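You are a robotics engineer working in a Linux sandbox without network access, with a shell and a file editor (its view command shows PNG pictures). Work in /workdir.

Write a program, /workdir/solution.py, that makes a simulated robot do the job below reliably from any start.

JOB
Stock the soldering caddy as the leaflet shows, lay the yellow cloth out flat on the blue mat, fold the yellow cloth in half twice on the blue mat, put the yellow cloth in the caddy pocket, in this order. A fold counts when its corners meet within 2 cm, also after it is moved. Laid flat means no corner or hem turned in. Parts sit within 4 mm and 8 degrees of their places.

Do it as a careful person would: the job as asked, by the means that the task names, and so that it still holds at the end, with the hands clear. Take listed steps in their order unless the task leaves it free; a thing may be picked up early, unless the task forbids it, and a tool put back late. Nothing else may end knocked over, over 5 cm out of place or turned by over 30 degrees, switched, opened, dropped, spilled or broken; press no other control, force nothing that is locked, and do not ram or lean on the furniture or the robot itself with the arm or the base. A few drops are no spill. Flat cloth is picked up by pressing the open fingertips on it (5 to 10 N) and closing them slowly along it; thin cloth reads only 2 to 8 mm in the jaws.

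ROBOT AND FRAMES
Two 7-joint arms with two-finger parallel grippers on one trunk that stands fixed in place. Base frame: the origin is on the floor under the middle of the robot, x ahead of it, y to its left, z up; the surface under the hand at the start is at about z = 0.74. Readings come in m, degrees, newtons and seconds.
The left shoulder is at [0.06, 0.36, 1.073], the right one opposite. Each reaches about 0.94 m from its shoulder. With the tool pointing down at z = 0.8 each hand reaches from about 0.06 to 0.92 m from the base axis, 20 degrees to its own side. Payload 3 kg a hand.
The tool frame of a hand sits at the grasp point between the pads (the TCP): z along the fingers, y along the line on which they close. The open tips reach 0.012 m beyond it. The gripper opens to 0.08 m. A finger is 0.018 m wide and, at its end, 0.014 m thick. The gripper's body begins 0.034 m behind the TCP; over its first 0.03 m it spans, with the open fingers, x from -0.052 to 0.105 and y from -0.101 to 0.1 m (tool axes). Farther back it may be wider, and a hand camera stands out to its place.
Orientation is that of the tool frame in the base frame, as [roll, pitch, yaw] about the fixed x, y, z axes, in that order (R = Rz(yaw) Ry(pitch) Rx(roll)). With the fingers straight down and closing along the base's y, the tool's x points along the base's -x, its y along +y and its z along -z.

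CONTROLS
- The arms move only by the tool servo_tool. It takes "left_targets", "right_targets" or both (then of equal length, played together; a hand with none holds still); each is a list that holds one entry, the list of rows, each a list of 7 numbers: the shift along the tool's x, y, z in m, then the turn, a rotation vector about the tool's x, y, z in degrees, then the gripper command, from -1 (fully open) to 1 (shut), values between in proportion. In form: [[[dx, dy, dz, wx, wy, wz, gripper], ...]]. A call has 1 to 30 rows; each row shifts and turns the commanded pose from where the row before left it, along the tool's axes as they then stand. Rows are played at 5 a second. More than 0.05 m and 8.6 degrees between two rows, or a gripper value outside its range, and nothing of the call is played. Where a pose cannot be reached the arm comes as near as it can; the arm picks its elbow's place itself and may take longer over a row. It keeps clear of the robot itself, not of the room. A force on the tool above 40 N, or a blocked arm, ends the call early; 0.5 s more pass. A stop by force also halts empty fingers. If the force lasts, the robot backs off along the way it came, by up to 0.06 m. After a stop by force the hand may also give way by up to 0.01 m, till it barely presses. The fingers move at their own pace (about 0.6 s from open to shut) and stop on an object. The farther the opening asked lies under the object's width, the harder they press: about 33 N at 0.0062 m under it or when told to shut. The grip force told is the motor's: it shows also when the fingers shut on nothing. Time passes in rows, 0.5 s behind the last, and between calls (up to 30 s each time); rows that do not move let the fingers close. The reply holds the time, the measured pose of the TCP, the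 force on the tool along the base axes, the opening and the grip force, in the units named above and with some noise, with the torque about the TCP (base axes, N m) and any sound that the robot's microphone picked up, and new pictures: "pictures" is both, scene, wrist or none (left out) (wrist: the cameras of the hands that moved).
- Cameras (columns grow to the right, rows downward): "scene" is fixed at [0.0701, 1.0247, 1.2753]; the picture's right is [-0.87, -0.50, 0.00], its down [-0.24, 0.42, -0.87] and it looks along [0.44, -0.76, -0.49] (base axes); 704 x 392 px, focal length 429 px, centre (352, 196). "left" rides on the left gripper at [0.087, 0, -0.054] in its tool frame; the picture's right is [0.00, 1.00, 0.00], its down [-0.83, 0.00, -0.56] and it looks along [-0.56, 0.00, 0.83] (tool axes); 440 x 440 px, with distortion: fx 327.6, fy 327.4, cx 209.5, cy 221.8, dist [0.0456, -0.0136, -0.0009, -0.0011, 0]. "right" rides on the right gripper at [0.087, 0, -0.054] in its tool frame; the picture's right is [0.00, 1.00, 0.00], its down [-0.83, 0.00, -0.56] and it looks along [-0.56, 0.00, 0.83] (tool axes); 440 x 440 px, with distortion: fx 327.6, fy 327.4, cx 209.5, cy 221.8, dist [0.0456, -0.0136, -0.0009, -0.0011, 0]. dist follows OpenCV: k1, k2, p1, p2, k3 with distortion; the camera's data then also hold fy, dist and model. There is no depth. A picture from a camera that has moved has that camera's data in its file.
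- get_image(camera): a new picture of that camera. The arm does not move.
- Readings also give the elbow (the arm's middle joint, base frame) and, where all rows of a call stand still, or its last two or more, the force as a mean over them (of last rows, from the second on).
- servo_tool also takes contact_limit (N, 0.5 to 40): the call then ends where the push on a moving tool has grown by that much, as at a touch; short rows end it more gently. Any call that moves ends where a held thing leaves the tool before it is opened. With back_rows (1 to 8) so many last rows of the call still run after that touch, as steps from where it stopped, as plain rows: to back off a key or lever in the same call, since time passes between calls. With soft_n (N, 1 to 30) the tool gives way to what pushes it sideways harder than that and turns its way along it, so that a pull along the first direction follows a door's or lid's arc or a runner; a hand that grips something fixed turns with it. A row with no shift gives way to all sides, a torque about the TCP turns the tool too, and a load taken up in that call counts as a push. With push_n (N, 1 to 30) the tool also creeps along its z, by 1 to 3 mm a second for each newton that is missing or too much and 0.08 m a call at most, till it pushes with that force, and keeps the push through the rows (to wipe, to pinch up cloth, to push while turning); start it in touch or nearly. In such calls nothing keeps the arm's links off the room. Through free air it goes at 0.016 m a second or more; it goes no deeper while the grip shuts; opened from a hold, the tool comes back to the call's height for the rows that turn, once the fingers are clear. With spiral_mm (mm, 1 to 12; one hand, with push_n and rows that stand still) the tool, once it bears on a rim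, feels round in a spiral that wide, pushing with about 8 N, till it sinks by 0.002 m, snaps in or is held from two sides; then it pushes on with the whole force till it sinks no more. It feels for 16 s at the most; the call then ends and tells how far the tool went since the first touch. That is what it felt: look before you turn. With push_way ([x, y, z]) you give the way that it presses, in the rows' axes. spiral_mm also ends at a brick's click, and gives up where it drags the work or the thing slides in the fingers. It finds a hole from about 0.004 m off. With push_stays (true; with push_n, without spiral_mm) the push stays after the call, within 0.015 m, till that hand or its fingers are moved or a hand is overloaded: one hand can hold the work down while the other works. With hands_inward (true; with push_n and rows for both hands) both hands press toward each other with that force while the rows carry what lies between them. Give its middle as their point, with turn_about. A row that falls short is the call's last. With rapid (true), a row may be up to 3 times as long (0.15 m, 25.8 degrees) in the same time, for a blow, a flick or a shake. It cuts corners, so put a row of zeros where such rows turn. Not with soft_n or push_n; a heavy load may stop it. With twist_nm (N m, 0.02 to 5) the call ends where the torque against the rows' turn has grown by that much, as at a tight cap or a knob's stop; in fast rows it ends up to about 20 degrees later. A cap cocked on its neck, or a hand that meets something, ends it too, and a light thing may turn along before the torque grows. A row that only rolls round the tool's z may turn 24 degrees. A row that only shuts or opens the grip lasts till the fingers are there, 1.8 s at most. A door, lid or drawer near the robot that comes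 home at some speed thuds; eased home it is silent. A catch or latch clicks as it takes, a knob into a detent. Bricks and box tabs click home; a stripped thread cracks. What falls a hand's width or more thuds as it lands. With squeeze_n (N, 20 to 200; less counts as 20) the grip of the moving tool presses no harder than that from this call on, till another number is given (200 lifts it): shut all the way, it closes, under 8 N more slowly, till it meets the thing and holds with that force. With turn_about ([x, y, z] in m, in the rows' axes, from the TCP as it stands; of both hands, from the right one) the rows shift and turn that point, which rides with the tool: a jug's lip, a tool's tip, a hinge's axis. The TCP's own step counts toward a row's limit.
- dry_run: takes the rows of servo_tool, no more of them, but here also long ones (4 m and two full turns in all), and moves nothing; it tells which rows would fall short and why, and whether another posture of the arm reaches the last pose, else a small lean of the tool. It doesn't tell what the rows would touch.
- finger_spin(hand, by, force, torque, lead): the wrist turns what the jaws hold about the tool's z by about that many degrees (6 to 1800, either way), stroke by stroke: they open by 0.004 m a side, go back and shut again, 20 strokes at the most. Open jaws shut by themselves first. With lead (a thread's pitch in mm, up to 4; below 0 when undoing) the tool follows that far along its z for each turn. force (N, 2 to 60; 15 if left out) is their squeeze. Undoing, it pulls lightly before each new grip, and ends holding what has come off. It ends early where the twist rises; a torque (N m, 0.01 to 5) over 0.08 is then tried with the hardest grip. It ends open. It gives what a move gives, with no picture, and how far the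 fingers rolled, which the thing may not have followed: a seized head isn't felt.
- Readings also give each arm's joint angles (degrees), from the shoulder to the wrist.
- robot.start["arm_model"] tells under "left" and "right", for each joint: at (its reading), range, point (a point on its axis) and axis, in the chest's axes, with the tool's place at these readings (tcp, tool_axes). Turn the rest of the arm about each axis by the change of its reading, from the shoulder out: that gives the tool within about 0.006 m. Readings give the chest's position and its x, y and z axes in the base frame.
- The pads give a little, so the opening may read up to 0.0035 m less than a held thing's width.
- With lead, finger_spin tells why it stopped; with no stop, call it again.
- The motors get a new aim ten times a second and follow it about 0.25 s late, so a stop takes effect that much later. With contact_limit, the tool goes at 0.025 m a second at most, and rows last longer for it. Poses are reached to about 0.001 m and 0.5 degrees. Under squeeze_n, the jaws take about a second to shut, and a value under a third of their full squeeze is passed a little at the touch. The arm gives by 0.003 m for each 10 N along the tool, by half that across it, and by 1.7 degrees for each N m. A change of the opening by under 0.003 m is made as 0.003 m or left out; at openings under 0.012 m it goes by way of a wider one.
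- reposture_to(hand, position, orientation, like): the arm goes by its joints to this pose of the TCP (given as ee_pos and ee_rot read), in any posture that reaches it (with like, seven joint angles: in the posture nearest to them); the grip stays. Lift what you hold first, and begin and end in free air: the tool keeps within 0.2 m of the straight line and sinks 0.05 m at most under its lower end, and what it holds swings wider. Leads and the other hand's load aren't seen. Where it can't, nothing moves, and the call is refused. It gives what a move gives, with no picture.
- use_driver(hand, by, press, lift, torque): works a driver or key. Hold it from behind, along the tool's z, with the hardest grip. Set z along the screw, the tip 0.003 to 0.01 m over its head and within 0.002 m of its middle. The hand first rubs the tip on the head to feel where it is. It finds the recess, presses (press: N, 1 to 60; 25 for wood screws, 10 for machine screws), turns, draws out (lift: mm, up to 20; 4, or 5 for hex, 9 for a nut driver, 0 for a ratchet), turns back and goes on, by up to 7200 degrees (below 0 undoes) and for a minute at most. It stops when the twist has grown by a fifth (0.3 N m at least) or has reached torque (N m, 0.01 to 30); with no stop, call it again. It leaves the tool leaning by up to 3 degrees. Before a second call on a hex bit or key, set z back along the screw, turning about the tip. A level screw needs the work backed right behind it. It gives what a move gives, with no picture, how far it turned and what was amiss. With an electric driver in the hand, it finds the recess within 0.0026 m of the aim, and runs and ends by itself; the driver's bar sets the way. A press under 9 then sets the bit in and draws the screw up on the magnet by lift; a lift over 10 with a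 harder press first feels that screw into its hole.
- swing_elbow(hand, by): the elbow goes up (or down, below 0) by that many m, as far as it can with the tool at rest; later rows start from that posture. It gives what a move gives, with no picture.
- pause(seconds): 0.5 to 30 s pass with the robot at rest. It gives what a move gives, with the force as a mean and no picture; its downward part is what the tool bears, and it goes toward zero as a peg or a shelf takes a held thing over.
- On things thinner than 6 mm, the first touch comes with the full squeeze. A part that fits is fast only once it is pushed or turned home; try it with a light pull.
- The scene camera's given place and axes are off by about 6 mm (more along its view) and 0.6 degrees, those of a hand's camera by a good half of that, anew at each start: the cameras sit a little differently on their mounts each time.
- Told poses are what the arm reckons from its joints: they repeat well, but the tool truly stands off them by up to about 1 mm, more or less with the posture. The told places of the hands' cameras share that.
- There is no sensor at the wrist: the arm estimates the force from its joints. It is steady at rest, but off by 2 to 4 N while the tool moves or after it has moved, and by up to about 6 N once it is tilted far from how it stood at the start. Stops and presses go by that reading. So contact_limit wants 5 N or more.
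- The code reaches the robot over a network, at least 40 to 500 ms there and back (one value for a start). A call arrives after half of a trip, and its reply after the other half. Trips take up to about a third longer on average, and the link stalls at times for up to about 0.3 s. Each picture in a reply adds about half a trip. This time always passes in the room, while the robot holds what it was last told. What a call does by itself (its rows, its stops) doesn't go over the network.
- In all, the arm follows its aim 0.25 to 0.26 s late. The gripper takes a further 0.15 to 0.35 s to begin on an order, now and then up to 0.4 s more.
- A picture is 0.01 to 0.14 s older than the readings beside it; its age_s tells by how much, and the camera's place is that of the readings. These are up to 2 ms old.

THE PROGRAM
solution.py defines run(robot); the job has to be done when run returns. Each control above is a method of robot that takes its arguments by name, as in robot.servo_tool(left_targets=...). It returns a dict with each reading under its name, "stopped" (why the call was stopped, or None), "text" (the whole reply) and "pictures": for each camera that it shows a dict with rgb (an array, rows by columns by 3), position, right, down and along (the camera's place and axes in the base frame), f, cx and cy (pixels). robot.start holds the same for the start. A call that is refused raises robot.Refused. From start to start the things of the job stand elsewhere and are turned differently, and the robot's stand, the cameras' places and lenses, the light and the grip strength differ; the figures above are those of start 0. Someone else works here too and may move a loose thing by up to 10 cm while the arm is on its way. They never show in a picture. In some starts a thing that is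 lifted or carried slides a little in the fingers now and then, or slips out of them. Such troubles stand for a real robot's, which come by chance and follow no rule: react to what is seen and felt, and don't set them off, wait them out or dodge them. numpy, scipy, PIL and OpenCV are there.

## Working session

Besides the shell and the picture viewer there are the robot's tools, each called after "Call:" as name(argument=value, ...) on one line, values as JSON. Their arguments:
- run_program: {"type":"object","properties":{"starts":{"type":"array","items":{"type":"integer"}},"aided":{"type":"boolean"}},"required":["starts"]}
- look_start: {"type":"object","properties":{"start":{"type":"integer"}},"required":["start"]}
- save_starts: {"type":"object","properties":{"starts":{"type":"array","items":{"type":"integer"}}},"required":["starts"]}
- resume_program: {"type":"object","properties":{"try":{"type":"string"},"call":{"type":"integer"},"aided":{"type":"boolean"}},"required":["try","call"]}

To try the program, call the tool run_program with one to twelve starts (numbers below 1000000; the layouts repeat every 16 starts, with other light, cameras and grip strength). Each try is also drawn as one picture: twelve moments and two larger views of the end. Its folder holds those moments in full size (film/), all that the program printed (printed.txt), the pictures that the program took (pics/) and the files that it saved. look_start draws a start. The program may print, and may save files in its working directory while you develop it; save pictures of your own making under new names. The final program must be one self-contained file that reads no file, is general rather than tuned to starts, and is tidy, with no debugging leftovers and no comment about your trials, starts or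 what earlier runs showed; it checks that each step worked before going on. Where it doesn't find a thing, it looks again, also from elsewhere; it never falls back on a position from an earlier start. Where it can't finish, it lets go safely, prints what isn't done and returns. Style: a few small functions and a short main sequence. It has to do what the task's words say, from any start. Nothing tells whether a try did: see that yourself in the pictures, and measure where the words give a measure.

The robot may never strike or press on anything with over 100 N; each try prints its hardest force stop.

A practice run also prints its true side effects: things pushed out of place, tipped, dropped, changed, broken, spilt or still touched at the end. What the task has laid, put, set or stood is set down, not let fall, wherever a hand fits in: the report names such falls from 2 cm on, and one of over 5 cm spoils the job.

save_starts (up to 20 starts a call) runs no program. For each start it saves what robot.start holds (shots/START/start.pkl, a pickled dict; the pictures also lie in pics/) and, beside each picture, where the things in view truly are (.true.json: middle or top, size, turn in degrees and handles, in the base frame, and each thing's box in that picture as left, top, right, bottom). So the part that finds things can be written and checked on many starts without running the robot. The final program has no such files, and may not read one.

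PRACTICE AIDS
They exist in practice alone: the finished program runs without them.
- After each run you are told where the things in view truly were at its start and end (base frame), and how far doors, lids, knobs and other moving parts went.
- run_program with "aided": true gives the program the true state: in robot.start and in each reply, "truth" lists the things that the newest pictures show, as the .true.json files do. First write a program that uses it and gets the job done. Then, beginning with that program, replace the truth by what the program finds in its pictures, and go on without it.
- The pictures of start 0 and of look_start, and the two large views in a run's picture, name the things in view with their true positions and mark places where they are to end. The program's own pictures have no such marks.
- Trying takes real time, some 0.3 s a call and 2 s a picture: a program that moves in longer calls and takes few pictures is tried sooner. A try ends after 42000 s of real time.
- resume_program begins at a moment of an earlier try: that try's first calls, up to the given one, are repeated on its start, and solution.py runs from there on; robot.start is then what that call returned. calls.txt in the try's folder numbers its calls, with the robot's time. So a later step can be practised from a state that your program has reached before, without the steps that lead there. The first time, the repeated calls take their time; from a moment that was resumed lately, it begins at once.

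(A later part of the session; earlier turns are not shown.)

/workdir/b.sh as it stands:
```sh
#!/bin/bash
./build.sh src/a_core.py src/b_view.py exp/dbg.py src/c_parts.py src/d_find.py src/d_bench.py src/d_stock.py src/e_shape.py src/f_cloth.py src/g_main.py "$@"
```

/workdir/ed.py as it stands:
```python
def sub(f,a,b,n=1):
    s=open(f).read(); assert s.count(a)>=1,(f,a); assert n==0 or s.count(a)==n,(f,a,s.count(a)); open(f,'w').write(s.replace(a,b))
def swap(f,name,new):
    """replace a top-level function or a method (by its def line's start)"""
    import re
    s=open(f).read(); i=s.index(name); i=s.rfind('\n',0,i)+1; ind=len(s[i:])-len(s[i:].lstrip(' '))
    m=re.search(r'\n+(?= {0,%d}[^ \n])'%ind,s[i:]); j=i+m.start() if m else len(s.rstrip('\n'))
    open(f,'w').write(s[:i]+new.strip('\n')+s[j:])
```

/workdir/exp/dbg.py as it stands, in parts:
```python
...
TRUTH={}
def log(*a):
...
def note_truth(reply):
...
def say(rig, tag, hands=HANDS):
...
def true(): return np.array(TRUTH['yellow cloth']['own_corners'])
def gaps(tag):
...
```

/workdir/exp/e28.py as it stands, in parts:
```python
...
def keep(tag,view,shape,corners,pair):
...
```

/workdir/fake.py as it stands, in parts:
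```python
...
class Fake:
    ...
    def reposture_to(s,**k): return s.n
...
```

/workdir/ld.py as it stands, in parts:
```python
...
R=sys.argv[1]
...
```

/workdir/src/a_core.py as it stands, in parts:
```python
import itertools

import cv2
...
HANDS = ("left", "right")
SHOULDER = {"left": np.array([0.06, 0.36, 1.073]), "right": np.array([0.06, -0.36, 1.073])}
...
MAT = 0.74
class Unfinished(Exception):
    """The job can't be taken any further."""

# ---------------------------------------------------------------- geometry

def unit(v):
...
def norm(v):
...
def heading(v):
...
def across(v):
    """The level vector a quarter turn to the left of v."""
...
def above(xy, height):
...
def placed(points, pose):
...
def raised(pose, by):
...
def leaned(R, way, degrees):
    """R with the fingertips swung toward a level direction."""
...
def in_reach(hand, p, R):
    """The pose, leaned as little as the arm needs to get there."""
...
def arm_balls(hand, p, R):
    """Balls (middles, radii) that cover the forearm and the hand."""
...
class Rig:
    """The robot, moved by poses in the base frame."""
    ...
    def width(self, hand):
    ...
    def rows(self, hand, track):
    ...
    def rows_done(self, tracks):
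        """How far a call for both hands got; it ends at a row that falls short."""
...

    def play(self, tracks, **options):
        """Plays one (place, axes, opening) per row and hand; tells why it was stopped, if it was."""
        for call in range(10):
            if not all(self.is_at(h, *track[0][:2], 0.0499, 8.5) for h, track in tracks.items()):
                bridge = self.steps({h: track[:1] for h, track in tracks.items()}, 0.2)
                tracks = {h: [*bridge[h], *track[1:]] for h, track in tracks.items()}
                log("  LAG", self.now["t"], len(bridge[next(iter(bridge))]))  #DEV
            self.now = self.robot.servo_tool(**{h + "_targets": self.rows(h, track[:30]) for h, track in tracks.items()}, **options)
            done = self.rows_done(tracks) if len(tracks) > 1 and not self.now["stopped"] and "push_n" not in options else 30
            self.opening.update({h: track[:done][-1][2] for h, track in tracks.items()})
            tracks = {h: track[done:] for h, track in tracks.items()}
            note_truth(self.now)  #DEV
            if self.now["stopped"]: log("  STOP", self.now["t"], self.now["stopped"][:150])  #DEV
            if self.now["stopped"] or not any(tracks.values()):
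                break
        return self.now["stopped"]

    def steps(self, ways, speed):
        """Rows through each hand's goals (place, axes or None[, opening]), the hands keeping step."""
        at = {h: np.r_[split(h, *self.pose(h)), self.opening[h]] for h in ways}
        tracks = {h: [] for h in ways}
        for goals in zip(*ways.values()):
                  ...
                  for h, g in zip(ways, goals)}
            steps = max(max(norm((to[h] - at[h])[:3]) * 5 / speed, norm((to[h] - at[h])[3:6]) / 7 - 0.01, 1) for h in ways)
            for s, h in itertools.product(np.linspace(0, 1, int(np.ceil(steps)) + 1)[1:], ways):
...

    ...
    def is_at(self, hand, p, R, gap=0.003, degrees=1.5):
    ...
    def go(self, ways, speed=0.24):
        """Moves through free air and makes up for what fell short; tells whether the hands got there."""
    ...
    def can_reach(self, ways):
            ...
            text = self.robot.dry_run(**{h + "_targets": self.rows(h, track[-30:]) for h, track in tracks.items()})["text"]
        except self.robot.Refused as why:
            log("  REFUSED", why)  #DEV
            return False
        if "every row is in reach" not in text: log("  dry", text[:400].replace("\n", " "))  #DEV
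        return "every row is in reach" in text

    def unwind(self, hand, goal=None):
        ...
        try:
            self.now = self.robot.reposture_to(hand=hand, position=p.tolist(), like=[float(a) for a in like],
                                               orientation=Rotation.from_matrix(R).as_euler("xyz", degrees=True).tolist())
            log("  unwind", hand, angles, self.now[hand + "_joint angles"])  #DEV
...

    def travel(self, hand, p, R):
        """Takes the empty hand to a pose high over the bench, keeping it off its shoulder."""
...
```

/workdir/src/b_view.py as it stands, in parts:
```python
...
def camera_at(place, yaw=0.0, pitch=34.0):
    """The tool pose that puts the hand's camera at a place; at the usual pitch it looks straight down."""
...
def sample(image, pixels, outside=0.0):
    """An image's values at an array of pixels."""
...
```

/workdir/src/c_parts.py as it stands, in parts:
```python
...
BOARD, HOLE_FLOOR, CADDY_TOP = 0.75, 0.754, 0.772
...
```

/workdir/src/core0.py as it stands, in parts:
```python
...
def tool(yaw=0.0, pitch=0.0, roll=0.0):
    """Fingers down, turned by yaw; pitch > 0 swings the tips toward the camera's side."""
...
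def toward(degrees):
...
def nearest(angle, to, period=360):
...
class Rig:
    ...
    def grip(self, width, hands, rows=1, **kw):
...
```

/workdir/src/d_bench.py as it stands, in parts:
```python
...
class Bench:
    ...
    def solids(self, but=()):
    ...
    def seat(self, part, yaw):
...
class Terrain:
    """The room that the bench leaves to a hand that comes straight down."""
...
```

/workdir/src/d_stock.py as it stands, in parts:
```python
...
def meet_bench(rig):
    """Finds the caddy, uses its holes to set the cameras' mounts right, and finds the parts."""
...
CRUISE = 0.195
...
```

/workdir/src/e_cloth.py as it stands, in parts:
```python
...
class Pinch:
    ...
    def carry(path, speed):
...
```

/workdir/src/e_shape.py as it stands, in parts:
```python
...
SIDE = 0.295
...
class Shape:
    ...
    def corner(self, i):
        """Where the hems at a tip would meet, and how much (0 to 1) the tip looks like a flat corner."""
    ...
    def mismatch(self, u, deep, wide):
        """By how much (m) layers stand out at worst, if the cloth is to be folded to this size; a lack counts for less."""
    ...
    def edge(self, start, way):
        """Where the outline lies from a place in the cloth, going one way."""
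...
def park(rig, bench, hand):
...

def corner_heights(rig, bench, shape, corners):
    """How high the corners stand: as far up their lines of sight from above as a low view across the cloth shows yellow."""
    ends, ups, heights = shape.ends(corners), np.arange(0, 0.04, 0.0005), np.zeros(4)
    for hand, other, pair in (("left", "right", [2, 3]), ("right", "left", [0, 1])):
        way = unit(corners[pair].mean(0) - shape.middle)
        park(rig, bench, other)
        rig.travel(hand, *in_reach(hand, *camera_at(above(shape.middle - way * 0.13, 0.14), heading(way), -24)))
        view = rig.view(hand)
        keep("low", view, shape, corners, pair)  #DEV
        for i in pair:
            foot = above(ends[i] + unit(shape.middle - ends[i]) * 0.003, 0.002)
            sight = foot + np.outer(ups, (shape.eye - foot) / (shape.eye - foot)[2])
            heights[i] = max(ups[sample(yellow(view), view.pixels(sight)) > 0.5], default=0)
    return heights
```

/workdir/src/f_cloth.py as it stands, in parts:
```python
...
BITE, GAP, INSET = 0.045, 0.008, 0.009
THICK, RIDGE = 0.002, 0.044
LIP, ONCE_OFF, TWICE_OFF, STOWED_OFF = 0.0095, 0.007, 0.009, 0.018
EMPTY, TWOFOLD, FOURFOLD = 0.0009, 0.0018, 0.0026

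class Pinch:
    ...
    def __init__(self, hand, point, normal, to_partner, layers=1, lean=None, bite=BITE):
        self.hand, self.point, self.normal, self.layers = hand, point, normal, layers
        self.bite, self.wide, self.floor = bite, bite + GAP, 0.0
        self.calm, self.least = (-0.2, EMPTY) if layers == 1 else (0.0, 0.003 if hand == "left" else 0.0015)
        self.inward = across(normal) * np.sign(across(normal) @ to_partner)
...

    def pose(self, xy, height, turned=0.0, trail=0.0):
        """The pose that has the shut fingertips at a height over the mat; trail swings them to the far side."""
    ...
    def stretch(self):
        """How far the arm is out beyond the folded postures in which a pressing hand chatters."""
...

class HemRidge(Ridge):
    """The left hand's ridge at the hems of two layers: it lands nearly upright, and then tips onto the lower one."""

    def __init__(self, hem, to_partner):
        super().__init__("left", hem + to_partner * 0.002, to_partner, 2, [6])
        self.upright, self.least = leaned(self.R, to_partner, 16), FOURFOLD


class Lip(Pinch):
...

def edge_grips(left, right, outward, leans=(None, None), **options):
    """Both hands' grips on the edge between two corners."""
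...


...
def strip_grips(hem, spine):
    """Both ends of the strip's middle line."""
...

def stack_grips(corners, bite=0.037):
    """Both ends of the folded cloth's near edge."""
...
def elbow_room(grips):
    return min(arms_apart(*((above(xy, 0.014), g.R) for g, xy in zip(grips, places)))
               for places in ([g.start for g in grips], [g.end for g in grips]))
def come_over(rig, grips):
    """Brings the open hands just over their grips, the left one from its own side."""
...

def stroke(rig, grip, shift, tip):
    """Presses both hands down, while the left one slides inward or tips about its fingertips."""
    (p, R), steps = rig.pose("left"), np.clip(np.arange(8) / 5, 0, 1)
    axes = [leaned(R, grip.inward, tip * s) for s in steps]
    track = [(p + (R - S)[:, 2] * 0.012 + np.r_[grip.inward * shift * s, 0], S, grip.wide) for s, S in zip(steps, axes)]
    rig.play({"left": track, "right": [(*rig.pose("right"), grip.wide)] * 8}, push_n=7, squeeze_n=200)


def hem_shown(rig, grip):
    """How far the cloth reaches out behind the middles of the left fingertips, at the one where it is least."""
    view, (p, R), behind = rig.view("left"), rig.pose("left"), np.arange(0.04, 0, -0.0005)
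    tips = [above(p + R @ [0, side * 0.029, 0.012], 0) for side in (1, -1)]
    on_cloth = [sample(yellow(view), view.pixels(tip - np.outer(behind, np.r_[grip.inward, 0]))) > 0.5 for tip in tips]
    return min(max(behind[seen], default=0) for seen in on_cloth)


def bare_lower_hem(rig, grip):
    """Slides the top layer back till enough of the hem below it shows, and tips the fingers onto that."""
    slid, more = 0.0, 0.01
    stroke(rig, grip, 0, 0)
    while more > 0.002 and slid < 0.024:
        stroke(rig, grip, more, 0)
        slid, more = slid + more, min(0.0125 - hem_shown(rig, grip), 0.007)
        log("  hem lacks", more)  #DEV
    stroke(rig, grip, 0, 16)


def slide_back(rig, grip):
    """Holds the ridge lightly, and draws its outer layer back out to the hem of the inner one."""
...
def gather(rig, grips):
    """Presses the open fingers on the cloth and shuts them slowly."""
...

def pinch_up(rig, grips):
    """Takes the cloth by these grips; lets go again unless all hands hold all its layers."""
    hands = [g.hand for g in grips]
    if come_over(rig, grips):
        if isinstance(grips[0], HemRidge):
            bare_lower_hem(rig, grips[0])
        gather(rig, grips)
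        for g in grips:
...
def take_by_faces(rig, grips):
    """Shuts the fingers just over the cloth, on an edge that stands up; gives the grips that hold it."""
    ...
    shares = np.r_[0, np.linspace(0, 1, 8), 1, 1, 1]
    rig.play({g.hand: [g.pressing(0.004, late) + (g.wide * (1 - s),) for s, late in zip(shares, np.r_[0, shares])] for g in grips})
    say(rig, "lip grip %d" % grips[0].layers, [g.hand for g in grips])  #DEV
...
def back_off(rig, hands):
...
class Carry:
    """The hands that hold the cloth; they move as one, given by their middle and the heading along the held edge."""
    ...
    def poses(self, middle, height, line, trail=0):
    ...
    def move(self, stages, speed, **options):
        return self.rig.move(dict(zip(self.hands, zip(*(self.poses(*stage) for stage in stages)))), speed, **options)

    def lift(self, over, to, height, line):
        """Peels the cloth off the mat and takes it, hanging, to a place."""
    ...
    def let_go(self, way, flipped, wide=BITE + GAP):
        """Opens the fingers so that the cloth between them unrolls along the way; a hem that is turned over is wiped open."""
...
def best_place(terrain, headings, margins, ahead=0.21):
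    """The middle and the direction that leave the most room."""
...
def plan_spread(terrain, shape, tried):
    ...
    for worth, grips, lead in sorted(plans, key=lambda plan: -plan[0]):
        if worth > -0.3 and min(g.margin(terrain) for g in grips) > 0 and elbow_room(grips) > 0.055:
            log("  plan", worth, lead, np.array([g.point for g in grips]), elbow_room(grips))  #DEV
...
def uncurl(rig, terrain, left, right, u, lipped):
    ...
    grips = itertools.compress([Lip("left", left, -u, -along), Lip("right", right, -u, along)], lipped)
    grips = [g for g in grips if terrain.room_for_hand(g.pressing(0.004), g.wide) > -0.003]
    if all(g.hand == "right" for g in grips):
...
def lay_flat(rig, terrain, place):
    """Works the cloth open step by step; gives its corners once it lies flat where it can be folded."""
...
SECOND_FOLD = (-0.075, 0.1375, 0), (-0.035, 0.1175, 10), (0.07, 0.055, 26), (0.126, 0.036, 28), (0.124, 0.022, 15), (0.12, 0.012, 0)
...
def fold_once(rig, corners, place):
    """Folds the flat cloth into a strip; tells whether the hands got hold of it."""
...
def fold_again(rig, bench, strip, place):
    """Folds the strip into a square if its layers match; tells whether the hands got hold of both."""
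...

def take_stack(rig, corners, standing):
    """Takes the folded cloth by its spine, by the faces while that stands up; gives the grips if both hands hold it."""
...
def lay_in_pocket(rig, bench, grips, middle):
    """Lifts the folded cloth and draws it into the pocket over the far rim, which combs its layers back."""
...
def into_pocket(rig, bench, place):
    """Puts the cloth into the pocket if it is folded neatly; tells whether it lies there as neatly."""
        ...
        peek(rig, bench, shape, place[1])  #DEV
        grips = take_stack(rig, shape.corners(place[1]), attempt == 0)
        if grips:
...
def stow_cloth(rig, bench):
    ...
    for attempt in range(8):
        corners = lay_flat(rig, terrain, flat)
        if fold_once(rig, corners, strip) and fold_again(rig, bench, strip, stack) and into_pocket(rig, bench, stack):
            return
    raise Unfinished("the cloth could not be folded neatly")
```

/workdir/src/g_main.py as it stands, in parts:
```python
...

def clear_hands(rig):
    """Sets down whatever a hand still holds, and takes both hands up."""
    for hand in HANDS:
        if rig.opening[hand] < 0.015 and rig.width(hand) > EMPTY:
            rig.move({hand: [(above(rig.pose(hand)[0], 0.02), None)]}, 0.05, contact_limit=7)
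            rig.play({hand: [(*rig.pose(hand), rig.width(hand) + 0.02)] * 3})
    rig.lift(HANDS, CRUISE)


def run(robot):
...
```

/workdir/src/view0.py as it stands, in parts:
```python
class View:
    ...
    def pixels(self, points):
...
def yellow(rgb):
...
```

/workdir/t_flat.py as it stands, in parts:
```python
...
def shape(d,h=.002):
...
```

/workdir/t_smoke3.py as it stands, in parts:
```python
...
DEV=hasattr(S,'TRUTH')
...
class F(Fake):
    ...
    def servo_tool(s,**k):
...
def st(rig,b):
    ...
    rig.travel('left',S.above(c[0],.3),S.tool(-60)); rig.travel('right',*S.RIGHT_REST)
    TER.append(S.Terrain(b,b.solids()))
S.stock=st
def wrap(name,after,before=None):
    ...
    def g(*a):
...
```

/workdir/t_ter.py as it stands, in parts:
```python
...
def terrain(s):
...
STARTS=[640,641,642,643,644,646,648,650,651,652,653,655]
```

```bash
cd /workdir && python3 - <<'E'
from ed import *
F='src/f_cloth.py'
swap('src/e_shape.py','def corner_heights(','''
def corner_heights(rig, bench, shape, corners):
    """How high the corners stand: as far up their lines of sight from above as a low view across the cloth shows yellow."""
    ends, ups, heights = shape.ends(corners), np.arange(0, 0.04, 0.0005), np.zeros(4)
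    for hand, other, pair in (("left", "right", [2, 3]), ("right", "left", [0, 1])):
        way = unit(corners[pair].mean(0) - shape.middle)
        park(rig, bench, other)
        rig.travel(hand, *in_reach(hand, *camera_at(above(shape.middle - way * 0.13, 0.14), heading(way), -24)))
        view = rig.view(hand)
        keep("low", view, shape, corners, pair)  #DEV
        for i in pair:
            foot = above(ends[i] + unit(shape.middle - ends[i]) * 0.002, 0.002)
            sight = foot + np.outer(ups, (shape.eye - foot) / (shape.eye - foot)[2])
            seen = np.r_[0, ups[sample(yellow(view), view.pixels(sight)) > 0.5], 1]
            heights[i] = seen[np.argmax(np.diff(seen) > 0.004)]
    return heights
''')
sub('src/a_core.py','''# ---------------------------------------------------------------- geometry''','''class Snagged(Exception):
    """The arms did not get through with the cloth."""


# ---------------------------------------------------------------- geometry''')
swap('src/a_core.py','    def play(self','''
    def play(self, tracks, **options):
        """Plays one (place, axes, opening) per row and hand; tells why it was stopped, if it was."""
        shortfalls = 0
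        while any(tracks.values()):
            if not all(self.is_at(h, *track[0][:2], 0.0499, 8.5) for h, track in tracks.items()):
                bridge = self.steps({h: track[:1] for h, track in tracks.items()}, 0.2)
                tracks = {h: [*bridge[h], *track[1:]] for h, track in tracks.items()}
                log("  LAG", self.now["t"], len(bridge[next(iter(bridge))]))  #DEV
            self.now = self.robot.servo_tool(**{h + "_targets": self.rows(h, track[:30]) for h, track in tracks.items()}, **options)
            done = self.rows_done(tracks) if len(tracks) > 1 and not self.now["stopped"] and "push_n" not in options else 30
            shortfalls += 1 if done < min(len(next(iter(tracks.values()))), 30) else 0.3
            self.opening.update({h: track[:done][-1][2] for h, track in tracks.items()})
            tracks = {h: track[done:] for h, track in tracks.items()}
            note_truth(self.now)  #DEV
            if self.now["stopped"]: log("  STOP", self.now["t"], self.now["stopped"][:90])  #DEV
            if self.now["stopped"] or shortfalls > 3.5:
                return self.now["stopped"] or "the arms fell short"
''')
sub('src/a_core.py','''        except self.robot.Refused as why:
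            log("  REFUSED", why)  #DEV
            return False''','''        except self.robot.Refused:
            return False''')
sub('src/a_core.py','''        try:
            self.now = self.robot.reposture_to(''','''        with contextlib.suppress(self.robot.Refused):
            self.now = self.robot.reposture_to(''')
sub('src/a_core.py','''        except self.robot.Refused as why:
            log("  unwind refused", why)  #DEV
            pass
''','')
sub('src/a_core.py','import itertools\n','import contextlib\nimport itertools\n')
sub(F,'''        return self.rig.move(dict(zip(self.hands, zip(*(self.poses(*stage) for stage in stages)))), speed, **options)''',
'''        stop = self.rig.move(dict(zip(self.hands, zip(*(self.poses(*stage) for stage in stages)))), speed, **options)
        if stop and "left the tool" not in stop:
            raise Snagged''')
sub(F,'elbow_room(grips) > 0.055','elbow_room(grips) > 0.075')
sub(F,'LIP, ONCE_OFF, TWICE_OFF, STOWED_OFF = 0.0095, 0.007, 0.009, 0.018','LIP, ONCE_OFF, TWICE_OFF, STOWED_OFF = 0.008, 0.007, 0.009, 0.018')
sub(F,'EMPTY, TWOFOLD, FOURFOLD = 0.0009, 0.0018, 0.0026','EMPTY, TWOFOLD, FOURFOLD = 0.0009, 0.0018, 0.0029')
swap(F,'class HemRidge(','''
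class HemRidge(Ridge):
    """The left hand's ridge at the hems of two layers: it lands flat on the upper one, and then tips onto the lower one."""

    def __init__(self, hem, to_partner):
        super().__init__("left", hem - to_partner * 0.001, to_partner, 2, [-1])
        self.upright, self.least = leaned(self.R, to_partner, 23), FOURFOLD
''')
sub(F,'''def edge_grips(''','''class Spine(Pinch):
    """A grip on both faces of the folded cloth's spine, which stands up: the inner finger just over the cloth, the outer one lower."""

    def __init__(self, hand, point, normal, to_partner, lean, bite=0.027, clear=0.0015):
        super().__init__(hand, point, normal, to_partner, 4, lean, bite)
        self.clear, self.least = clear, EMPTY
        self.R = leaned(self.upright, -normal, np.degrees((0.0065 + clear) / (self.wide + 0.014)))

    def pressing(self, height, shut=0.0):
        return super().pressing(height - (self.wide * (1 - shut) + 0.014) * abs(self.R[2, 1]), shut)


def edge_grips(''')
sub(F,'''        self.bite, self.wide, self.floor = bite, bite + GAP, 0.0''','''        self.wide, self.floor, self.clear = bite + GAP, 0.0, 0.004''')
sub(F,'g.pressing(0.004, late)','g.pressing(g.clear, late)')
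sub(F,'g.pressing(0.004), g.wide','g.pressing(g.clear), g.wide')
swap(F,'def edge_grips(','''
def edge_grips(left, right, outward, kind=Pinch, leans=(None, None), **options):
    """Both hands' grips on the edge between two corners."""
    along = unit(left - right)
    left, right = left - along * INSET, right + along * INSET
    return [kind("left", left, outward, right - left, lean=leans[0], **options),
            kind("right", right, outward, left - right, lean=leans[1], **options)]
''')
swap(F,'def stack_grips(','''
def stack_grips(corners, **options):
    """Both ends of the folded cloth's near edge."""
    return edge_grips(corners[0], corners[3], across(unit(corners[0] - corners[3])), Spine, (5, 24), **options)
''')
swap(F,'def hem_shown(','''
def hem_shown(rig, grip):
    """How far the cloth reaches out behind the middles of the left fingertips, beside each of them."""
    view, (p, R), behind = rig.view("left"), rig.pose("left"), np.arange(0.04, -0.02, -0.0005)
    tips = [above(p + R @ [0, side * 0.016, 0.012], 0) for side in (1, -1)]
    on_cloth = [sample(yellow(view), view.pixels(tip - np.outer(behind, np.r_[grip.inward, 0]))) > 0.5 for tip in tips]
    log("  hem shown", np.array([max(behind[seen], default=-0.02) for seen in on_cloth]) * 1000, rig.now["t"])  #DEV
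    return np.array([max(behind[seen], default=-0.02) for seen in on_cloth])


def land_on_hem(rig, grip):
    """Sets the left fingertips down with their middles on the hem."""
    for attempt in range(3):
        stroke(rig, grip, 0, 0)
        off = hem_shown(rig, grip).mean() + 0.0005
        if abs(off) < 0.0025 or attempt == 2:
            return
        grip.start = grip.end = grip.start - grip.inward * off
        rig.go({"left": [raised(rig.pose("left"), 0.015), grip.pressing(0.015), grip.pressing(0.008)]})
''')
swap(F,'def bare_lower_hem(','''
def bare_lower_hem(rig, grip):
    """Slides the top layer back till enough of the hem below it shows, and tips the fingers onto that; tells whether it showed."""
    slid, more = 0.0, 0.011
    land_on_hem(rig, grip)
    while more > 0.002 and slid < 0.021:
        stroke(rig, grip, more, 0)
        slid, more = slid + more, min(0.0125 - hem_shown(rig, grip).min(), 0.007)
    stroke(rig, grip, *((-slid, 0) if more > 0.003 else (0, 23)))
    return more <= 0.003
''')
sub(F,'''    if come_over(rig, grips):
        if isinstance(grips[0], HemRidge):
            bare_lower_hem(rig, grips[0])
        gather(rig, grips)''','''    if come_over(rig, grips) and (not isinstance(grips[0], HemRidge) or bare_lower_hem(rig, grips[0])):
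        gather(rig, grips)''')
swap(F,'def take_stack(','''
def take_stack(rig, corners, **options):
    """Takes the folded cloth by the faces of its spine; gives the grips if both hands hold it."""
    grips = stack_grips(corners, **options)
    if len(take_by_faces(rig, grips)) == 2:
        return grips
    back_off(rig, HANDS)
''')
sub(F,'take_stack(rig, shape.corners(place[1]), attempt == 0)','take_stack(rig, shape.corners(place[1]), clear=0.0015 - 0.002 * attempt)')
sub(F,'''        self.calm, self.least = (-0.2, EMPTY) if layers == 1 else (0.0, 0.003 if hand == "left" else 0.0015)''','''        self.calm, self.least = -0.2, EMPTY''')
sub(F,'''        self.clear, self.least = clear, EMPTY
''','''        self.clear = clear
''')
sub(F,'''        corners = lay_flat(rig, terrain, flat)
        if fold_once(rig, corners, strip) and fold_again(rig, bench, strip, stack) and into_pocket(rig, bench, stack):
            return
''','''        try:
            corners = lay_flat(rig, terrain, flat)
            if fold_once(rig, corners, strip) and fold_again(rig, bench, strip, stack) and into_pocket(rig, bench, stack):
                return
        except Snagged:
            log("  SNAGGED", rig.now["t"])  #DEV
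            clear_hands(rig)
''')
swap('src/g_main.py','def clear_hands(','''
def clear_hands(rig):
    """Sets down whatever the hands still hold, and takes them up."""
    holding = [hand for hand in HANDS if rig.opening[hand] < 0.015 and rig.width(hand) > EMPTY]
    if holding:
        rig.move({hand: [(above(rig.pose(hand)[0], 0.025), None)] for hand in holding}, 0.05, contact_limit=7)
        rig.play({hand: [(*rig.pose(hand), rig.width(hand) + 0.02)] * 3 for hand in holding})
    rig.lift(HANDS, CRUISE)
''')
E
grep -n "\.bite" src/f_cloth.py; sed -n 60,90p t_smoke3.py; cat ld.py
```

```text
    N[0]+=1; k=S.corners_of(b.pocket,S.toward(2),.147+.03*(N[0]==1),.147); setc(k,k)
wrap('lay_in_pocket',pk); wrap('drape',draped)
_w=S.Rig.width
S.Rig.width=lambda s,h: 0.0 if inspect.stack()[2][3]=='take_by_faces' and rng.random()<.2 else _w(s,h)
S.run(r); print(ST,r.calls,r.n['t'],{k:np.round(np.array(v)*1000).astype(int).tolist() for k,v in ROOM.items()})
if DEV: print('\n'.join(l[:170] for l in open('/tmp/off/log.txt').read().split('\n') if l.startswith(('HEIGHTS','  gate','Trace','  File','  KEPT')) or 'Error' in l or len(sys.argv)>2)[-1500:])
# ld.py RUN starts.. : per-attempt summary of the folding part
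import sys,re,numpy as np
R=sys.argv[1]
for s in sys.argv[2:]:
    T=open(f'runs/{R}_start{s}/log.txt').read(); print('==',s); out=''; n=0; t=0
    for l in T[max(T.find('END stock'),0):].split('\n'):
        if l.startswith('  plan'): out+='P'
        elif l.startswith('  sweep'): out+='S'
        elif l.startswith('  fetch'): out+='F'
        elif l.startswith('  wipe'): out+='~'
        elif l.startswith('lip grip'): out+=' L'+l.split()[2]+':'+'/'.join('%.1f'%(float(x)*1000) for x in re.findall(r' w ([0-9.]+)',l))+' '
        elif l.startswith('HEIGHTS'): out+=' H'+l[l.index('['):].replace(', ',',').replace(' true ','').replace(' t ','@').split('.')[0]+' '
        elif l.startswith('  gate'): out+=' G'+','.join('%.0f'%(1000*float(x)) for x in l.split()[1:])+'\n  '
        elif l.startswith('pinched') and re.match(r'pinched (Ridge [12]|Pinch 4)',l) and len(re.findall(r' w ([0-9.]+)',l))==2: out+=' w'+'/'.join('%.1f'%(float(x)*1000) for x in re.findall(r' w ([0-9.]+)',l))
        elif l.startswith('  STOP') and 'changed by as much' not in l: out+=' !left' if 'left the tool' in l else ' !force'
        elif l.startswith(('ONCE','TWICE','POCKET')): out+=' '+re.sub(r' xy .*\]\] ',' ',l).replace(', ',',').split(' top')[0].replace(' gaps','')
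        elif 'folded?' in l: out+=l.replace('.0,',',').replace('.0]',']').replace(', ',',').replace('folded? ','').replace(' missing ','m')[1:]+'\n  '
    print('  '+out)
```

```bash
cd /workdir && cat > exp/watch.py <<'E'
KEPT=[]; _WAS={}
import pickle as _pk
_look,_heights,_note=look_at_cloth,corner_heights,note_truth
def note_truth(reply):
    _note(reply)
    for t in reply.get('truth') or []:
        if t['name']!='yellow cloth' and 'centre' in t and WATCH[0]:
            c=np.array(t['centre']); d=norm(c-_WAS.setdefault(t['name'],c))
            if d>.003: log('MOVED',t['name'],round(d*1000),'t',reply.get('t')); _WAS[t['name']]=c
WATCH=[0]
def keep(tag,view,shape,corners,pair):
    KEPT.append(0)
    _pk.dump(dict(tag=tag,shot=view.shot,at=view.at,R=view.R,fingers=view.fingers,ring=shape.ring,eye=shape.eye,middle=shape.middle,corners=corners,pair=pair,true=true() if 'yellow cloth' in TRUTH else None),open('keep%03d.pkl'%len(KEPT),'wb'))
def peek(rig,bench,shape,u):
    c=shape.corners(u); out=unit(c[1]-SHOULDER['right'][:2]); keep('top',rig.view('right'),shape,c,[1])
    rig.travel('right',*in_reach('right',*camera_at(above(c[1]-out*.05,.2),max(heading(out),20),22))); keep('peek',rig.view('right'),shape,c,[1]); log('PEEK',len(KEPT))
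def corner_heights(rig,bench,shape,corners):
    h=_heights(rig,bench,shape,corners); t=true(); z=np.array([t[np.argmin(norm(t[:,:2]-c)),2]-MAT for c in corners])
    log('HEIGHTS',len(KEPT),(h*1000).round().astype(int),'true',(z*1000).round().astype(int),'t',rig.now['t']); return h
def look_at_cloth(rig,bench,middle=None,height=.002):
    if middle is None and (rig.now['t']>T_END or _time.time()-_T0>WALL): raise Unfinished('time')
    return _look(rig,bench,middle,height)
def run(robot):
    import traceback
    rig=Rig(robot); note_truth(robot.start); bench=meet_bench(rig)
    log('SETUP',START,(bench.caddy[0].round(4).tolist(),rig.mount['left'].round(4).tolist(),rig.mount['right'].round(4).tolist()))
    if not STOCK:
        for p in bench.parts: p.pose=bench.seat(p,90)
    for step in (stock,stow_cloth)[not STOCK:]:
        WATCH[0]=step is stow_cloth
        try: step(rig,bench); print(step.__name__,'done',rig.now['t'])
        except Unfinished as why: print('UNFINISHED',why); clear_hands(rig)
        except Exception: log(traceback.format_exc()); print('CRASH',step.__name__); clear_hands(rig)
        say(rig,'END '+step.__name__)
E
cat > exp/e29.py <<'E'
PICS='none'; T_END=2000; WALL=3300; STOCK=0; RELAYS=[4]
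_rng=np.random.default_rng(START); _come=come_over
def come_over(rig,grips):
    ok=_come(rig,grips)
    if isinstance(grips[0],Spine): keep('spine',rig.view('left'),LAST[0],None,None)
    return ok
LAST=[0]
def into_pocket(rig,bench,place):
    fails=0; middle,u=place
    while True:
        shape=LAST[0]=look_at_cloth(rig,bench,middle,.005); gaps('TWICE')
        if shape.mismatch(u,SIDE/2,SIDE/2)>.016 or fails>3: return False
        peek(rig,bench,shape,u)
        opt=dict(bite=float(_rng.choice([.021,.027,.033])),clear=float(_rng.choice([-.0015,.0005,.003]))); log('TAKE',opt['bite'],opt['clear'],'t',rig.now['t'])
        grips=take_stack(rig,shape.corners(u),**opt)
        if not grips: fails+=1; continue
        keep('held',rig.view('left'),shape,None,None); gaps('stack')
        if RELAYS[0]:
            RELAYS[0]-=1; carry,line,hem,way=Carry(rig,grips),nearest(heading(-u)+90,80,180),middle+u*SIDE/4,-u
            carry.lift(shape.middle,hem+way*(SECOND_FOLD[0][0]-.003),SECOND_FOLD[0][1]+.008,line)
            stages=[(hem+way*a,h,line,t) for a,h,t in SECOND_FOLD]; carry.move(stages[:3],.12); carry.move(stages[3:],.08); carry.let_go(way,False,.045); log('RELAID'); continue
        lay_in_pocket(rig,bench,grips,shape.middle)
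        shape=look_at_cloth(rig,bench,bench.pocket,HOLE_FLOOR-MAT+.005); gaps('POCKET'); shape.mismatch(toward(0),SIDE/2,SIDE/2); log('  inside',abs(shape.ring-bench.pocket).max()); peek(rig,bench,shape,toward(0))
        if rig.now['t']>T_END-500: raise Unfinished('enough')
        return False
E
./b.sh exp/watch.py exp/e29.py && sed -i 's/TER.append(S.Terrain(b,b.solids()))/TER.append(S.Terrain(b,b.solids(),10))/' t_smoke3.py && sed -i 's/^S.stock=st/S.stock=st; S.STOCK=1; S.T_END=900/' t_smoke3.py && for s in 640 648; do timeout 500 python3 t_smoke3.py $s 2>&1 | tail -12 | cut -c1-420; done; grep -c . /tmp/off/log.txt; grep "hem shown\|TAKE\|RELAID\|PINCH F\|place" /tmp/off/log.txt | cut -c1-200 | head -20
```

```text
2086 solution.py
st done 5.6
UNFINISHED enough
640 253 652.7 {'look_at_cloth': [72, 60, 4], 'sweep': [27, 311, 187], 'spread': [42, 106, 4], 'corner_heights': [168, 353, 72], 'uncurl': [23, 127, 4], 'pinch_up': [57, 25, 72], 'drape': [44, 84, 4], 'take_stack': [46, 61, 39], 'lay_in_pocket': [3, 60, 31], 'fetch_back': [27, 128, 29]}
HEIGHTS 2 [16, 10, 12, 12] true [18, 13, 13, 13] t 90.9
HEIGHTS 4 [0, 2, 2, 1] true [3, 3, 3, 3] t 146.4
  gate 0.0014 0.0027 0.002 0.0105
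HEIGHTS 28 [16, 17, 12, 2] true [18, 18, 13, 3] t 480.8
HEIGHTS 30 [0, 1, 2, 1] true [3, 3, 3, 3] t 536.7
  gate 0.0014 0.0027 0.0015 0.0105
  gate 0.0014 0.0023 0.0125 0.0115
Traceback (most recent call last):
  File "/workdir/solution.py", line 2054, in run
  File "/workdir/solution.py", line 1993, in stow_cloth
  File "/workdir/solution.py", line 1923, in fold_once
  File "/workdir/t_smoke3.py", line 48, in g
  File "/workdir/solution.py", line 1907, in drape
  File "/workdir/solution.py", line 1601, in tighten
  File "/workdir/solution.py", line 231, in play
  File "/workdir/t_smoke3.py", line 34, in servo_tool
  File "/workdir/fake.py", line 16, in servo_tool
AssertionError: [0.0017153559254266563, -0.0017248883325029214, 0.0038450448393491632, 21.946687241148965, -32.24466731346275, -8.867037215626004, 1.0]
84
  place [0.22, -0.21] 23.0 [0.002, 0.11, 0.007, 0.279, 0.069, 0.007, 0.36, 0.302, 0.204, 0.009, 0.046, 0.278, 0.111, 0.168, 0.21, 0.162, 0.253, 0.283, 0.208, 0.272, 0.322]
  place [0.21, -0.18] 60.0 [0.003, 0.143, 0.043, 0.001, 0.077, 0.043, 0.275, -0.004, 0.18, 0.259, 0.603, 0.112, 0.11, 0.25, -0.004, 0.25]
  place [0.23, -0.22] 30.0 [0.084, 0.386, 0.157, 0.044, 0.105, 0.046, 0.249, 0.251, 0.075, 0.044, 0.047, 0.223, 0.159, 0.075, 0.176, 0.112]
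```

```bash
cd /workdir && python3 - <<'E'
from ed import *
sub('src/a_core.py','''            if not all(self.is_at(h, *track[0][:2], 0.0499, 8.5) for h, track in tracks.items()):
                bridge = self.steps({h: track[:1] for h, track in tracks.items()}, 0.2)
                tracks = {h: [*bridge[h], *track[1:]] for h, track in tracks.items()}
                log("  LAG", self.now["t"], len(bridge[next(iter(bridge))]))  #DEV
''','''            tracks = self.steps(tracks, 0.249, 8)
''')
sub('src/a_core.py','def steps(self, ways, speed):','def steps(self, ways, speed, degrees=7):')
sub('src/a_core.py','[3:6]) / 7 - 0.01, 1)','[3:6]) / degrees - 0.01, 1)')
E
./b.sh exp/watch.py exp/e29.py; cat > t_place.py <<'E'
from t_ter import *
S.log=lambda *a: print('  ',a[1].round(3),round(a[2]),int(a[3].min()*1000),np.argsort(a[3])[:2].tolist(),end='')
for s in STARTS:
    t0=terrain(s); b=t0.bench
    for k in (1,10):
        ter=S.Terrain(b,b.solids(),k); print(s%16,k,b.corner.round(2),end='')
        a=S.best_place(ter,range(0,31,5),S.flat_margins); r=S.best_place(ter,range(30,61,5),S.strip_margins); S.best_place(ter,range(0,41,10),S.stack_margins,.27); print()
E
time python3 t_place.py
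```

```text
2083 solution.pyTraceback (most recent call last):
  File "/workdir/t_place.py", line 4, in <module>
    t0=terrain(s); b=t0.bench
  File "/workdir/t_ter.py", line 7, in terrain
    b=S.Bench(c,S.leaflet_parts(),[wview(pics(run,'left')[1])]); b.grey=np.array([90.,90,90])
                                         ~~~~~~~~~~~~~~~~^^^
IndexError: list index out of range

real	0m0.334s
user	0m0.497s
sys	0m0.028s
```

```bash
cd /workdir && sed -i "s/b=S.Bench(c,S.leaflet_parts(),\[wview(pics(run,'left')\[1\])\])/b=S.Bench(c,S.leaflet_parts(),[wview(pics('runs\/048_start736','left')[1])])/" t_ter.py && time python3 t_place.py 2>&1 | grep -v Warn
```

```text
0 1 [ 0.4  -0.08]   [ 0.195 -0.2  ] 13 11 [0, 9]   [ 0.15 -0.17] 53 -5 [0, 3]   [ 0.21 -0.22] 20 44 [3, 5]
0 10 [ 0.4  -0.08]   [ 0.195 -0.2  ] 13 11 [0, 9]   [ 0.15 -0.17] 53 -5 [0, 3]   [ 0.21 -0.22] 20 44 [3, 5]
1 1 [0.35 0.02]   [ 0.24  -0.235] 2 13 [9, 0]   [ 0.195 -0.205] 48 34 [3, 0]   [ 0.27 -0.22] 20 44 [3, 5]
1 10 [0.35 0.02]   [ 0.185 -0.21 ] 12 5 [0, 9]   [ 0.17 -0.21] 53 17 [0, 3]   [ 0.21 -0.18] 30 44 [3, 0]
2 1 [0.35 0.07]   [ 0.24 -0.21] 0 48 [0, 2]   [ 0.205 -0.21 ] 43 40 [0, 3]   [ 0.27 -0.18] 20 44 [3, 14]
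2 10 [0.35 0.07]   [ 0.26  -0.205] 5 40 [0, 9]   [ 0.205 -0.21 ] 43 40 [0, 3]   [ 0.27 -0.18] 20 44 [3, 14]
3 1 [ 0.3  -0.08]   [ 0.205 -0.205] 13 17 [0, 2]   [ 0.2   -0.185] 47 13 [3, 0]   [ 0.23 -0.22] 20 44 [3, 5]
3 10 [ 0.3  -0.08]   [ 0.205 -0.205] 13 17 [0, 2]   [ 0.2   -0.185] 47 13 [3, 0]   [ 0.23 -0.22] 20 44 [3, 5]
4 1 [ 0.25 -0.03]   [ 0.22 -0.21] 23 2 [0, 9]   [ 0.255 -0.2  ] 45 29 [3, 0]   [ 0.23 -0.22] 20 44 [3, 5]
4 10 [ 0.25 -0.03]   [ 0.22 -0.21] 23 0 [9, 0]   [ 0.25 -0.22] 45 21 [11, 3]   [ 0.21 -0.18] 30 44 [3, 0]
6 1 [ 0.35 -0.13]   [ 0.19 -0.2 ] 10 14 [0, 9]   [ 0.15 -0.17] 50 -7 [3, 0]   [ 0.25 -0.18] 20 44 [3, 9]
6 10 [ 0.35 -0.13]   [ 0.19 -0.2 ] 10 14 [0, 9]   [ 0.15 -0.17] 50 -7 [3, 0]   [ 0.23 -0.18] 20 44 [3, 14]
8 1 [ 0.25 -0.03]   [ 0.225 -0.21 ] 20 2 [2, 5]   [ 0.245 -0.21 ] 37 11 [0, 7]   [ 0.23 -0.18] 30 44 [3, 0]
8 10 [ 0.25 -0.03]   [ 0.22 -0.21] 23 2 [0, 2]   [ 0.21 -0.18] 60 -4 [7, 14]   [ 0.23 -0.22] 30 44 [3, 9]
10 1 [ 0.3  -0.13]   [ 0.235 -0.205] 13 23 [0, 5]   [ 0.185 -0.17 ] 48 -1 [0, 3]   [ 0.31 -0.18] 20 44 [3, 4]
10 10 [ 0.3  -0.13]   [ 0.235 -0.205] 13 23 [0, 5]   [ 0.185 -0.17 ] 48 -1 [0, 3]   [ 0.27 -0.18] 20 44 [3, 14]
11 1 [ 0.35 -0.03]   [ 0.23  -0.205] 8 33 [0, 9]   [ 0.18  -0.195] 47 20 [0, 11]   [ 0.27 -0.18] 20 44 [3, 14]
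11 10 [ 0.35 -0.03]   [ 0.23  -0.205] 8 33 [0, 9]   [ 0.18  -0.195] 47 20 [0, 11]   [ 0.27 -0.2 ] 20 44 [3, 5]
12 1 [ 0.3  -0.08]   [ 0.2  -0.21] 15 14 [0, 5]   [ 0.2  -0.18] 45 11 [0, 11]   [ 0.31 -0.22] 20 44 [3, 9]
12 10 [ 0.3  -0.08]   [ 0.2  -0.21] 15 14 [0, 5]   [ 0.195 -0.185] 47 9 [7, 3]   [ 0.21 -0.22] 20 44 [3, 5]
13 1 [ 0.35 -0.08]   [ 0.2   -0.195] 5 25 [0, 9]   [ 0.165 -0.18 ] 47 5 [0, 11]   [ 0.27 -0.22] 20 44 [3, 5]
13 10 [ 0.35 -0.08]   [ 0.2   -0.195] 5 25 [0, 9]   [ 0.165 -0.18 ] 47 5 [0, 11]   [ 0.27 -0.22] 20 44 [3, 5]
15 1 [ 0.25 -0.08]   [ 0.285 -0.195] 12 25 [0, 10]   [ 0.25 -0.18] 45 11 [0, 11]   [ 0.35 -0.22] 20 44 [3, 5]
15 10 [ 0.25 -0.08]   [ 0.26 -0.2 ] 13 22 [2, 5]   [ 0.25 -0.18] 45 11 [0, 11]   [ 0.35 -0.22] 20 44 [3, 5]
real	0m21.094s
user	0m19.543s
sys	0m1.748s
```

```bash
cd /workdir && cat > t_x.py <<'E'
from off import *
np.set_printoptions(precision=3,suppress=True)
for c,m,h in (([.4,-.08],[.15,-.17],53),([.35,-.13],[.15,-.17],50),([.35,.02],[.195,-.205],48),([.3,-.08],[.2,-.18],45)):
    mid=np.add(c,m); u=S.toward(h); hem,sp=(mid+S.across(u)*s*S.SIDE/4 for s in (1,-1))
    for lean in (-1,3,6):
      for rl in (24,28):
        g=S.strip_grips(hem,sp); way=S.unit(sp-hem); g[0].R=S.leaned(S.tool(g[0].yaw),way,lean); g[1].R=S.leaned(S.tool(g[1].yaw),-way,rl)
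        (a,r),(b,s)=S.arm_balls('left',S.above(g[0].start+way*.013,.014),g[0].R),S.arm_balls('right',S.above(g[1].start,.014),g[1].R)
        D=S.norm(a[:,None]-b)-r[:,None]-s; o=np.argsort(D.ravel())[:3]
        p,R=g[1].pressing(0)
        print(c,lean,rl,[(int(i//13),int(i%13),int(D.ravel()[i]*1000)) for i in o],'right low',round((S.placed(S.PALM_SKIN,(p,R))[:,2].min()-.74)*1000))
E
python3 t_x.py
```

```text
[0.4, -0.08] -1 24 [(7, 5, 27), (7, 6, 32), (11, 11, 48)] right low 15
[0.4, -0.08] -1 28 [(7, 5, 36), (7, 6, 46), (11, 11, 53)] right low 7
[0.4, -0.08] 3 24 [(7, 5, 39), (7, 6, 46), (11, 11, 53)] right low 15
[0.4, -0.08] 3 28 [(7, 5, 48), (11, 11, 58), (7, 6, 60)] right low 7
[0.4, -0.08] 6 24 [(7, 5, 47), (7, 6, 56), (11, 11, 57)] right low 15
[0.4, -0.08] 6 28 [(7, 5, 57), (11, 11, 62), (7, 4, 68)] right low 7
[0.35, -0.13] -1 24 [(7, 5, 26), (7, 6, 29), (11, 11, 48)] right low 15
[0.35, -0.13] -1 28 [(7, 5, 35), (7, 6, 43), (11, 11, 53)] right low 7
[0.35, -0.13] 3 24 [(7, 5, 37), (7, 6, 43), (11, 11, 53)] right low 15
[0.35, -0.13] 3 28 [(7, 5, 47), (7, 6, 57), (11, 11, 58)] right low 7
[0.35, -0.13] 6 24 [(7, 5, 46), (7, 6, 53), (11, 11, 57)] right low 15
[0.35, -0.13] 6 28 [(7, 5, 56), (11, 11, 62), (7, 6, 67)] right low 7
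[0.35, 0.02] -1 24 [(7, 6, 45), (7, 5, 47), (11, 11, 48)] right low 15
[0.35, 0.02] -1 28 [(11, 11, 53), (7, 5, 55), (7, 6, 57)] right low 7
[0.35, 0.02] 3 24 [(11, 11, 53), (7, 5, 58), (7, 6, 58)] right low 15
[0.35, 0.02] 3 28 [(11, 11, 58), (7, 5, 67), (7, 6, 71)] right low 7
[0.35, 0.02] 6 24 [(11, 11, 57), (7, 5, 67), (7, 6, 68)] right low 15
[0.35, 0.02] 6 28 [(11, 11, 62), (7, 5, 76), (7, 6, 82)] right low 7
[0.3, -0.08] -1 24 [(7, 6, 38), (7, 5, 40), (11, 11, 48)] right low 15
[0.3, -0.08] -1 28 [(7, 5, 49), (7, 6, 51), (11, 11, 53)] right low 7
[0.3, -0.08] 3 24 [(7, 5, 51), (7, 6, 52), (11, 11, 53)] right low 15
[0.3, -0.08] 3 28 [(11, 11, 58), (7, 5, 61), (7, 6, 65)] right low 7
[0.3, -0.08] 6 24 [(11, 11, 57), (7, 5, 60), (7, 6, 62)] right low 15
[0.3, -0.08] 6 28 [(11, 11, 62), (7, 5, 70), (7, 6, 76)] right low 7
```

```bash
cd /workdir && python3 - <<'E'
from ed import *
F='src/f_cloth.py'
sub(F,'(above(xy, 0.014), g.R) for g, xy in zip(grips, places)','(above(xy, 0.014), g.upright) for g, xy in zip(grips, places)')
swap(F,'def stroke(','''
def stroke(rig, grip, shift, tip):
    """Presses the left hand down, while it slides inward or tips about its fingertips."""
    (p, R), steps = rig.pose("left"), np.clip(np.arange(8) / 5, 0, 1)
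    axes = [leaned(R, grip.inward, tip * s) for s in steps]
    track = [(p + (R - S)[:, 2] * 0.012 + np.r_[grip.inward * shift * s, 0], S, grip.wide) for s, S in zip(steps, axes)]
    rig.play({"left": track}, push_n=7, squeeze_n=200)
''')
swap(F,'def pinch_up(','''
def set_on(rig, grips):
    """Brings the hands to their grips; at a double hem the left one goes first, and bares the lower layer."""
    if isinstance(grips[0], HemRidge):
        return come_over(rig, grips[:1]) and bare_lower_hem(rig, grips[0]) and come_over(rig, grips[1:])
    return come_over(rig, grips)


def pinch_up(rig, grips):
    """Takes the cloth by these grips; lets go again unless all hands hold all its layers."""
    hands = [g.hand for g in grips]
    if set_on(rig, grips):
        gather(rig, grips)
        for g in grips:
            if rig.width(g.hand) < min(g.least, TWOFOLD) and rig.go({g.hand: [g.pressing(up) + (g.wide,) for up in (0.012, 0.02, 0.02, 0.012, 0.008)]}):
                log("  REGRIP", g.hand)  #DEV
                gather(rig, [g])
        say(rig, "pinched %s %d stretch %s" % (type(grips[0]).__name__, grips[-1].layers, np.round([g.stretch() for g in grips], 2)), hands)  #DEV
        if all(rig.width(g.hand) > g.least for g in grips):
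            return True
    log("  PINCH FAILED")  #DEV
    back_off(rig, hands)
    return False
''')
E
./b.sh exp/watch.py exp/e29.py; sed -i 's/for k in (1,10)/for k in (10,)/' t_place.py; python3 t_place.py 2>&1 | grep -v Warn;  for s in 640 648; do timeout 500 python3 t_smoke3.py $s 2>&1 | tail -12 | grep -v "HEIGHTS\|gate" | cut -c1-420; done
```

```text
2090 solution.py
0 10 [ 0.4  -0.08]   [ 0.195 -0.2  ] 13 11 [0, 9]   [ 0.15 -0.19] 63 12 [0, 11]   [ 0.21 -0.22] 20 44 [3, 5]
1 10 [0.35 0.02]   [ 0.185 -0.21 ] 12 5 [0, 9]   [ 0.165 -0.21 ] 63 27 [0, 5]   [ 0.19 -0.2 ] 20 44 [3, 5]
2 10 [0.35 0.07]   [ 0.26  -0.205] 5 40 [0, 9]   [ 0.205 -0.21 ] 43 40 [0, 11]   [ 0.27 -0.18] 20 44 [3, 14]
3 10 [ 0.3  -0.08]   [ 0.205 -0.205] 13 17 [0, 2]   [ 0.19 -0.21] 58 31 [0, 11]   [ 0.23 -0.22] 20 44 [3, 5]
4 10 [ 0.25 -0.03]   [ 0.22 -0.21] 23 0 [9, 0]   [ 0.245 -0.225] 48 21 [0, 14]   [ 0.24 -0.23] 40 44 [3, 5]
6 10 [ 0.35 -0.13]   [ 0.19 -0.2 ] 10 14 [0, 9]   [ 0.15 -0.19] 63 12 [0, 11]   [ 0.23 -0.18] 20 44 [3, 14]
8 10 [ 0.25 -0.03]   [ 0.22 -0.21] 23 2 [0, 2]   [ 0.21 -0.19] 63 -1 [7, 14]   [ 0.23 -0.22] 30 44 [3, 9]
10 10 [ 0.3  -0.13]   [ 0.235 -0.205] 13 23 [0, 5]   [ 0.175 -0.2  ] 63 23 [0, 11]   [ 0.27 -0.18] 20 44 [3, 14]
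11 10 [ 0.35 -0.03]   [ 0.23  -0.205] 8 33 [0, 9]   [ 0.18 -0.21] 58 31 [0, 11]   [ 0.27 -0.2 ] 20 44 [3, 5]
12 10 [ 0.3  -0.08]   [ 0.2  -0.21] 15 14 [0, 5]   [ 0.19 -0.21] 58 31 [0, 11]   [ 0.25 -0.22] 30 44 [3, 5]
13 10 [ 0.35 -0.08]   [ 0.2   -0.195] 5 25 [0, 9]   [ 0.165 -0.205] 63 27 [0, 11]   [ 0.27 -0.22] 20 44 [3, 5]
15 10 [ 0.25 -0.08]   [ 0.26 -0.2 ] 13 22 [2, 5]   [ 0.24 -0.21] 58 31 [0, 11]   [ 0.35 -0.22] 20 44 [3, 5]
st done 5.6
UNFINISHED enough
640 255 659.7 {'look_at_cloth': [74, 60, 4], 'sweep': [27, 311, 187], 'spread': [42, 106, 4], 'corner_heights': [168, 353, 72], 'uncurl': [23, 127, 4], 'pinch_up': [57, 78, 54], 'drape': [44, 77, 4], 'take_stack': [46, 61, 39], 'lay_in_pocket': [3, 60, 31], 'fetch_back': [27, 128, 29]}
648 208 567.4 {'look_at_cloth': [11, 52, 5], 'sweep': [1, 213, 6], 'spread': [9, 121, 5], 'corner_heights': [127, 364, 116], 'uncurl': [10, 114, 26], 'pinch_up': [24, 78, 110], 'drape': [-2, 86, 4], 'take_stack': [48, 60, 95], 'lay_in_pocket': [3, 54, 5]}
  KEPT OFF [0.5551, -0.112, 0.7747] [-0.01, 0.0, 0.003]
  KEPT OFF [0.5632, -0.1161, 0.7673] [-0.015, 0.0, 0.0045]
  KEPT OFF [0.5712, -0.1202, 0.76] [-0.02, 0.0, 0.006]
```

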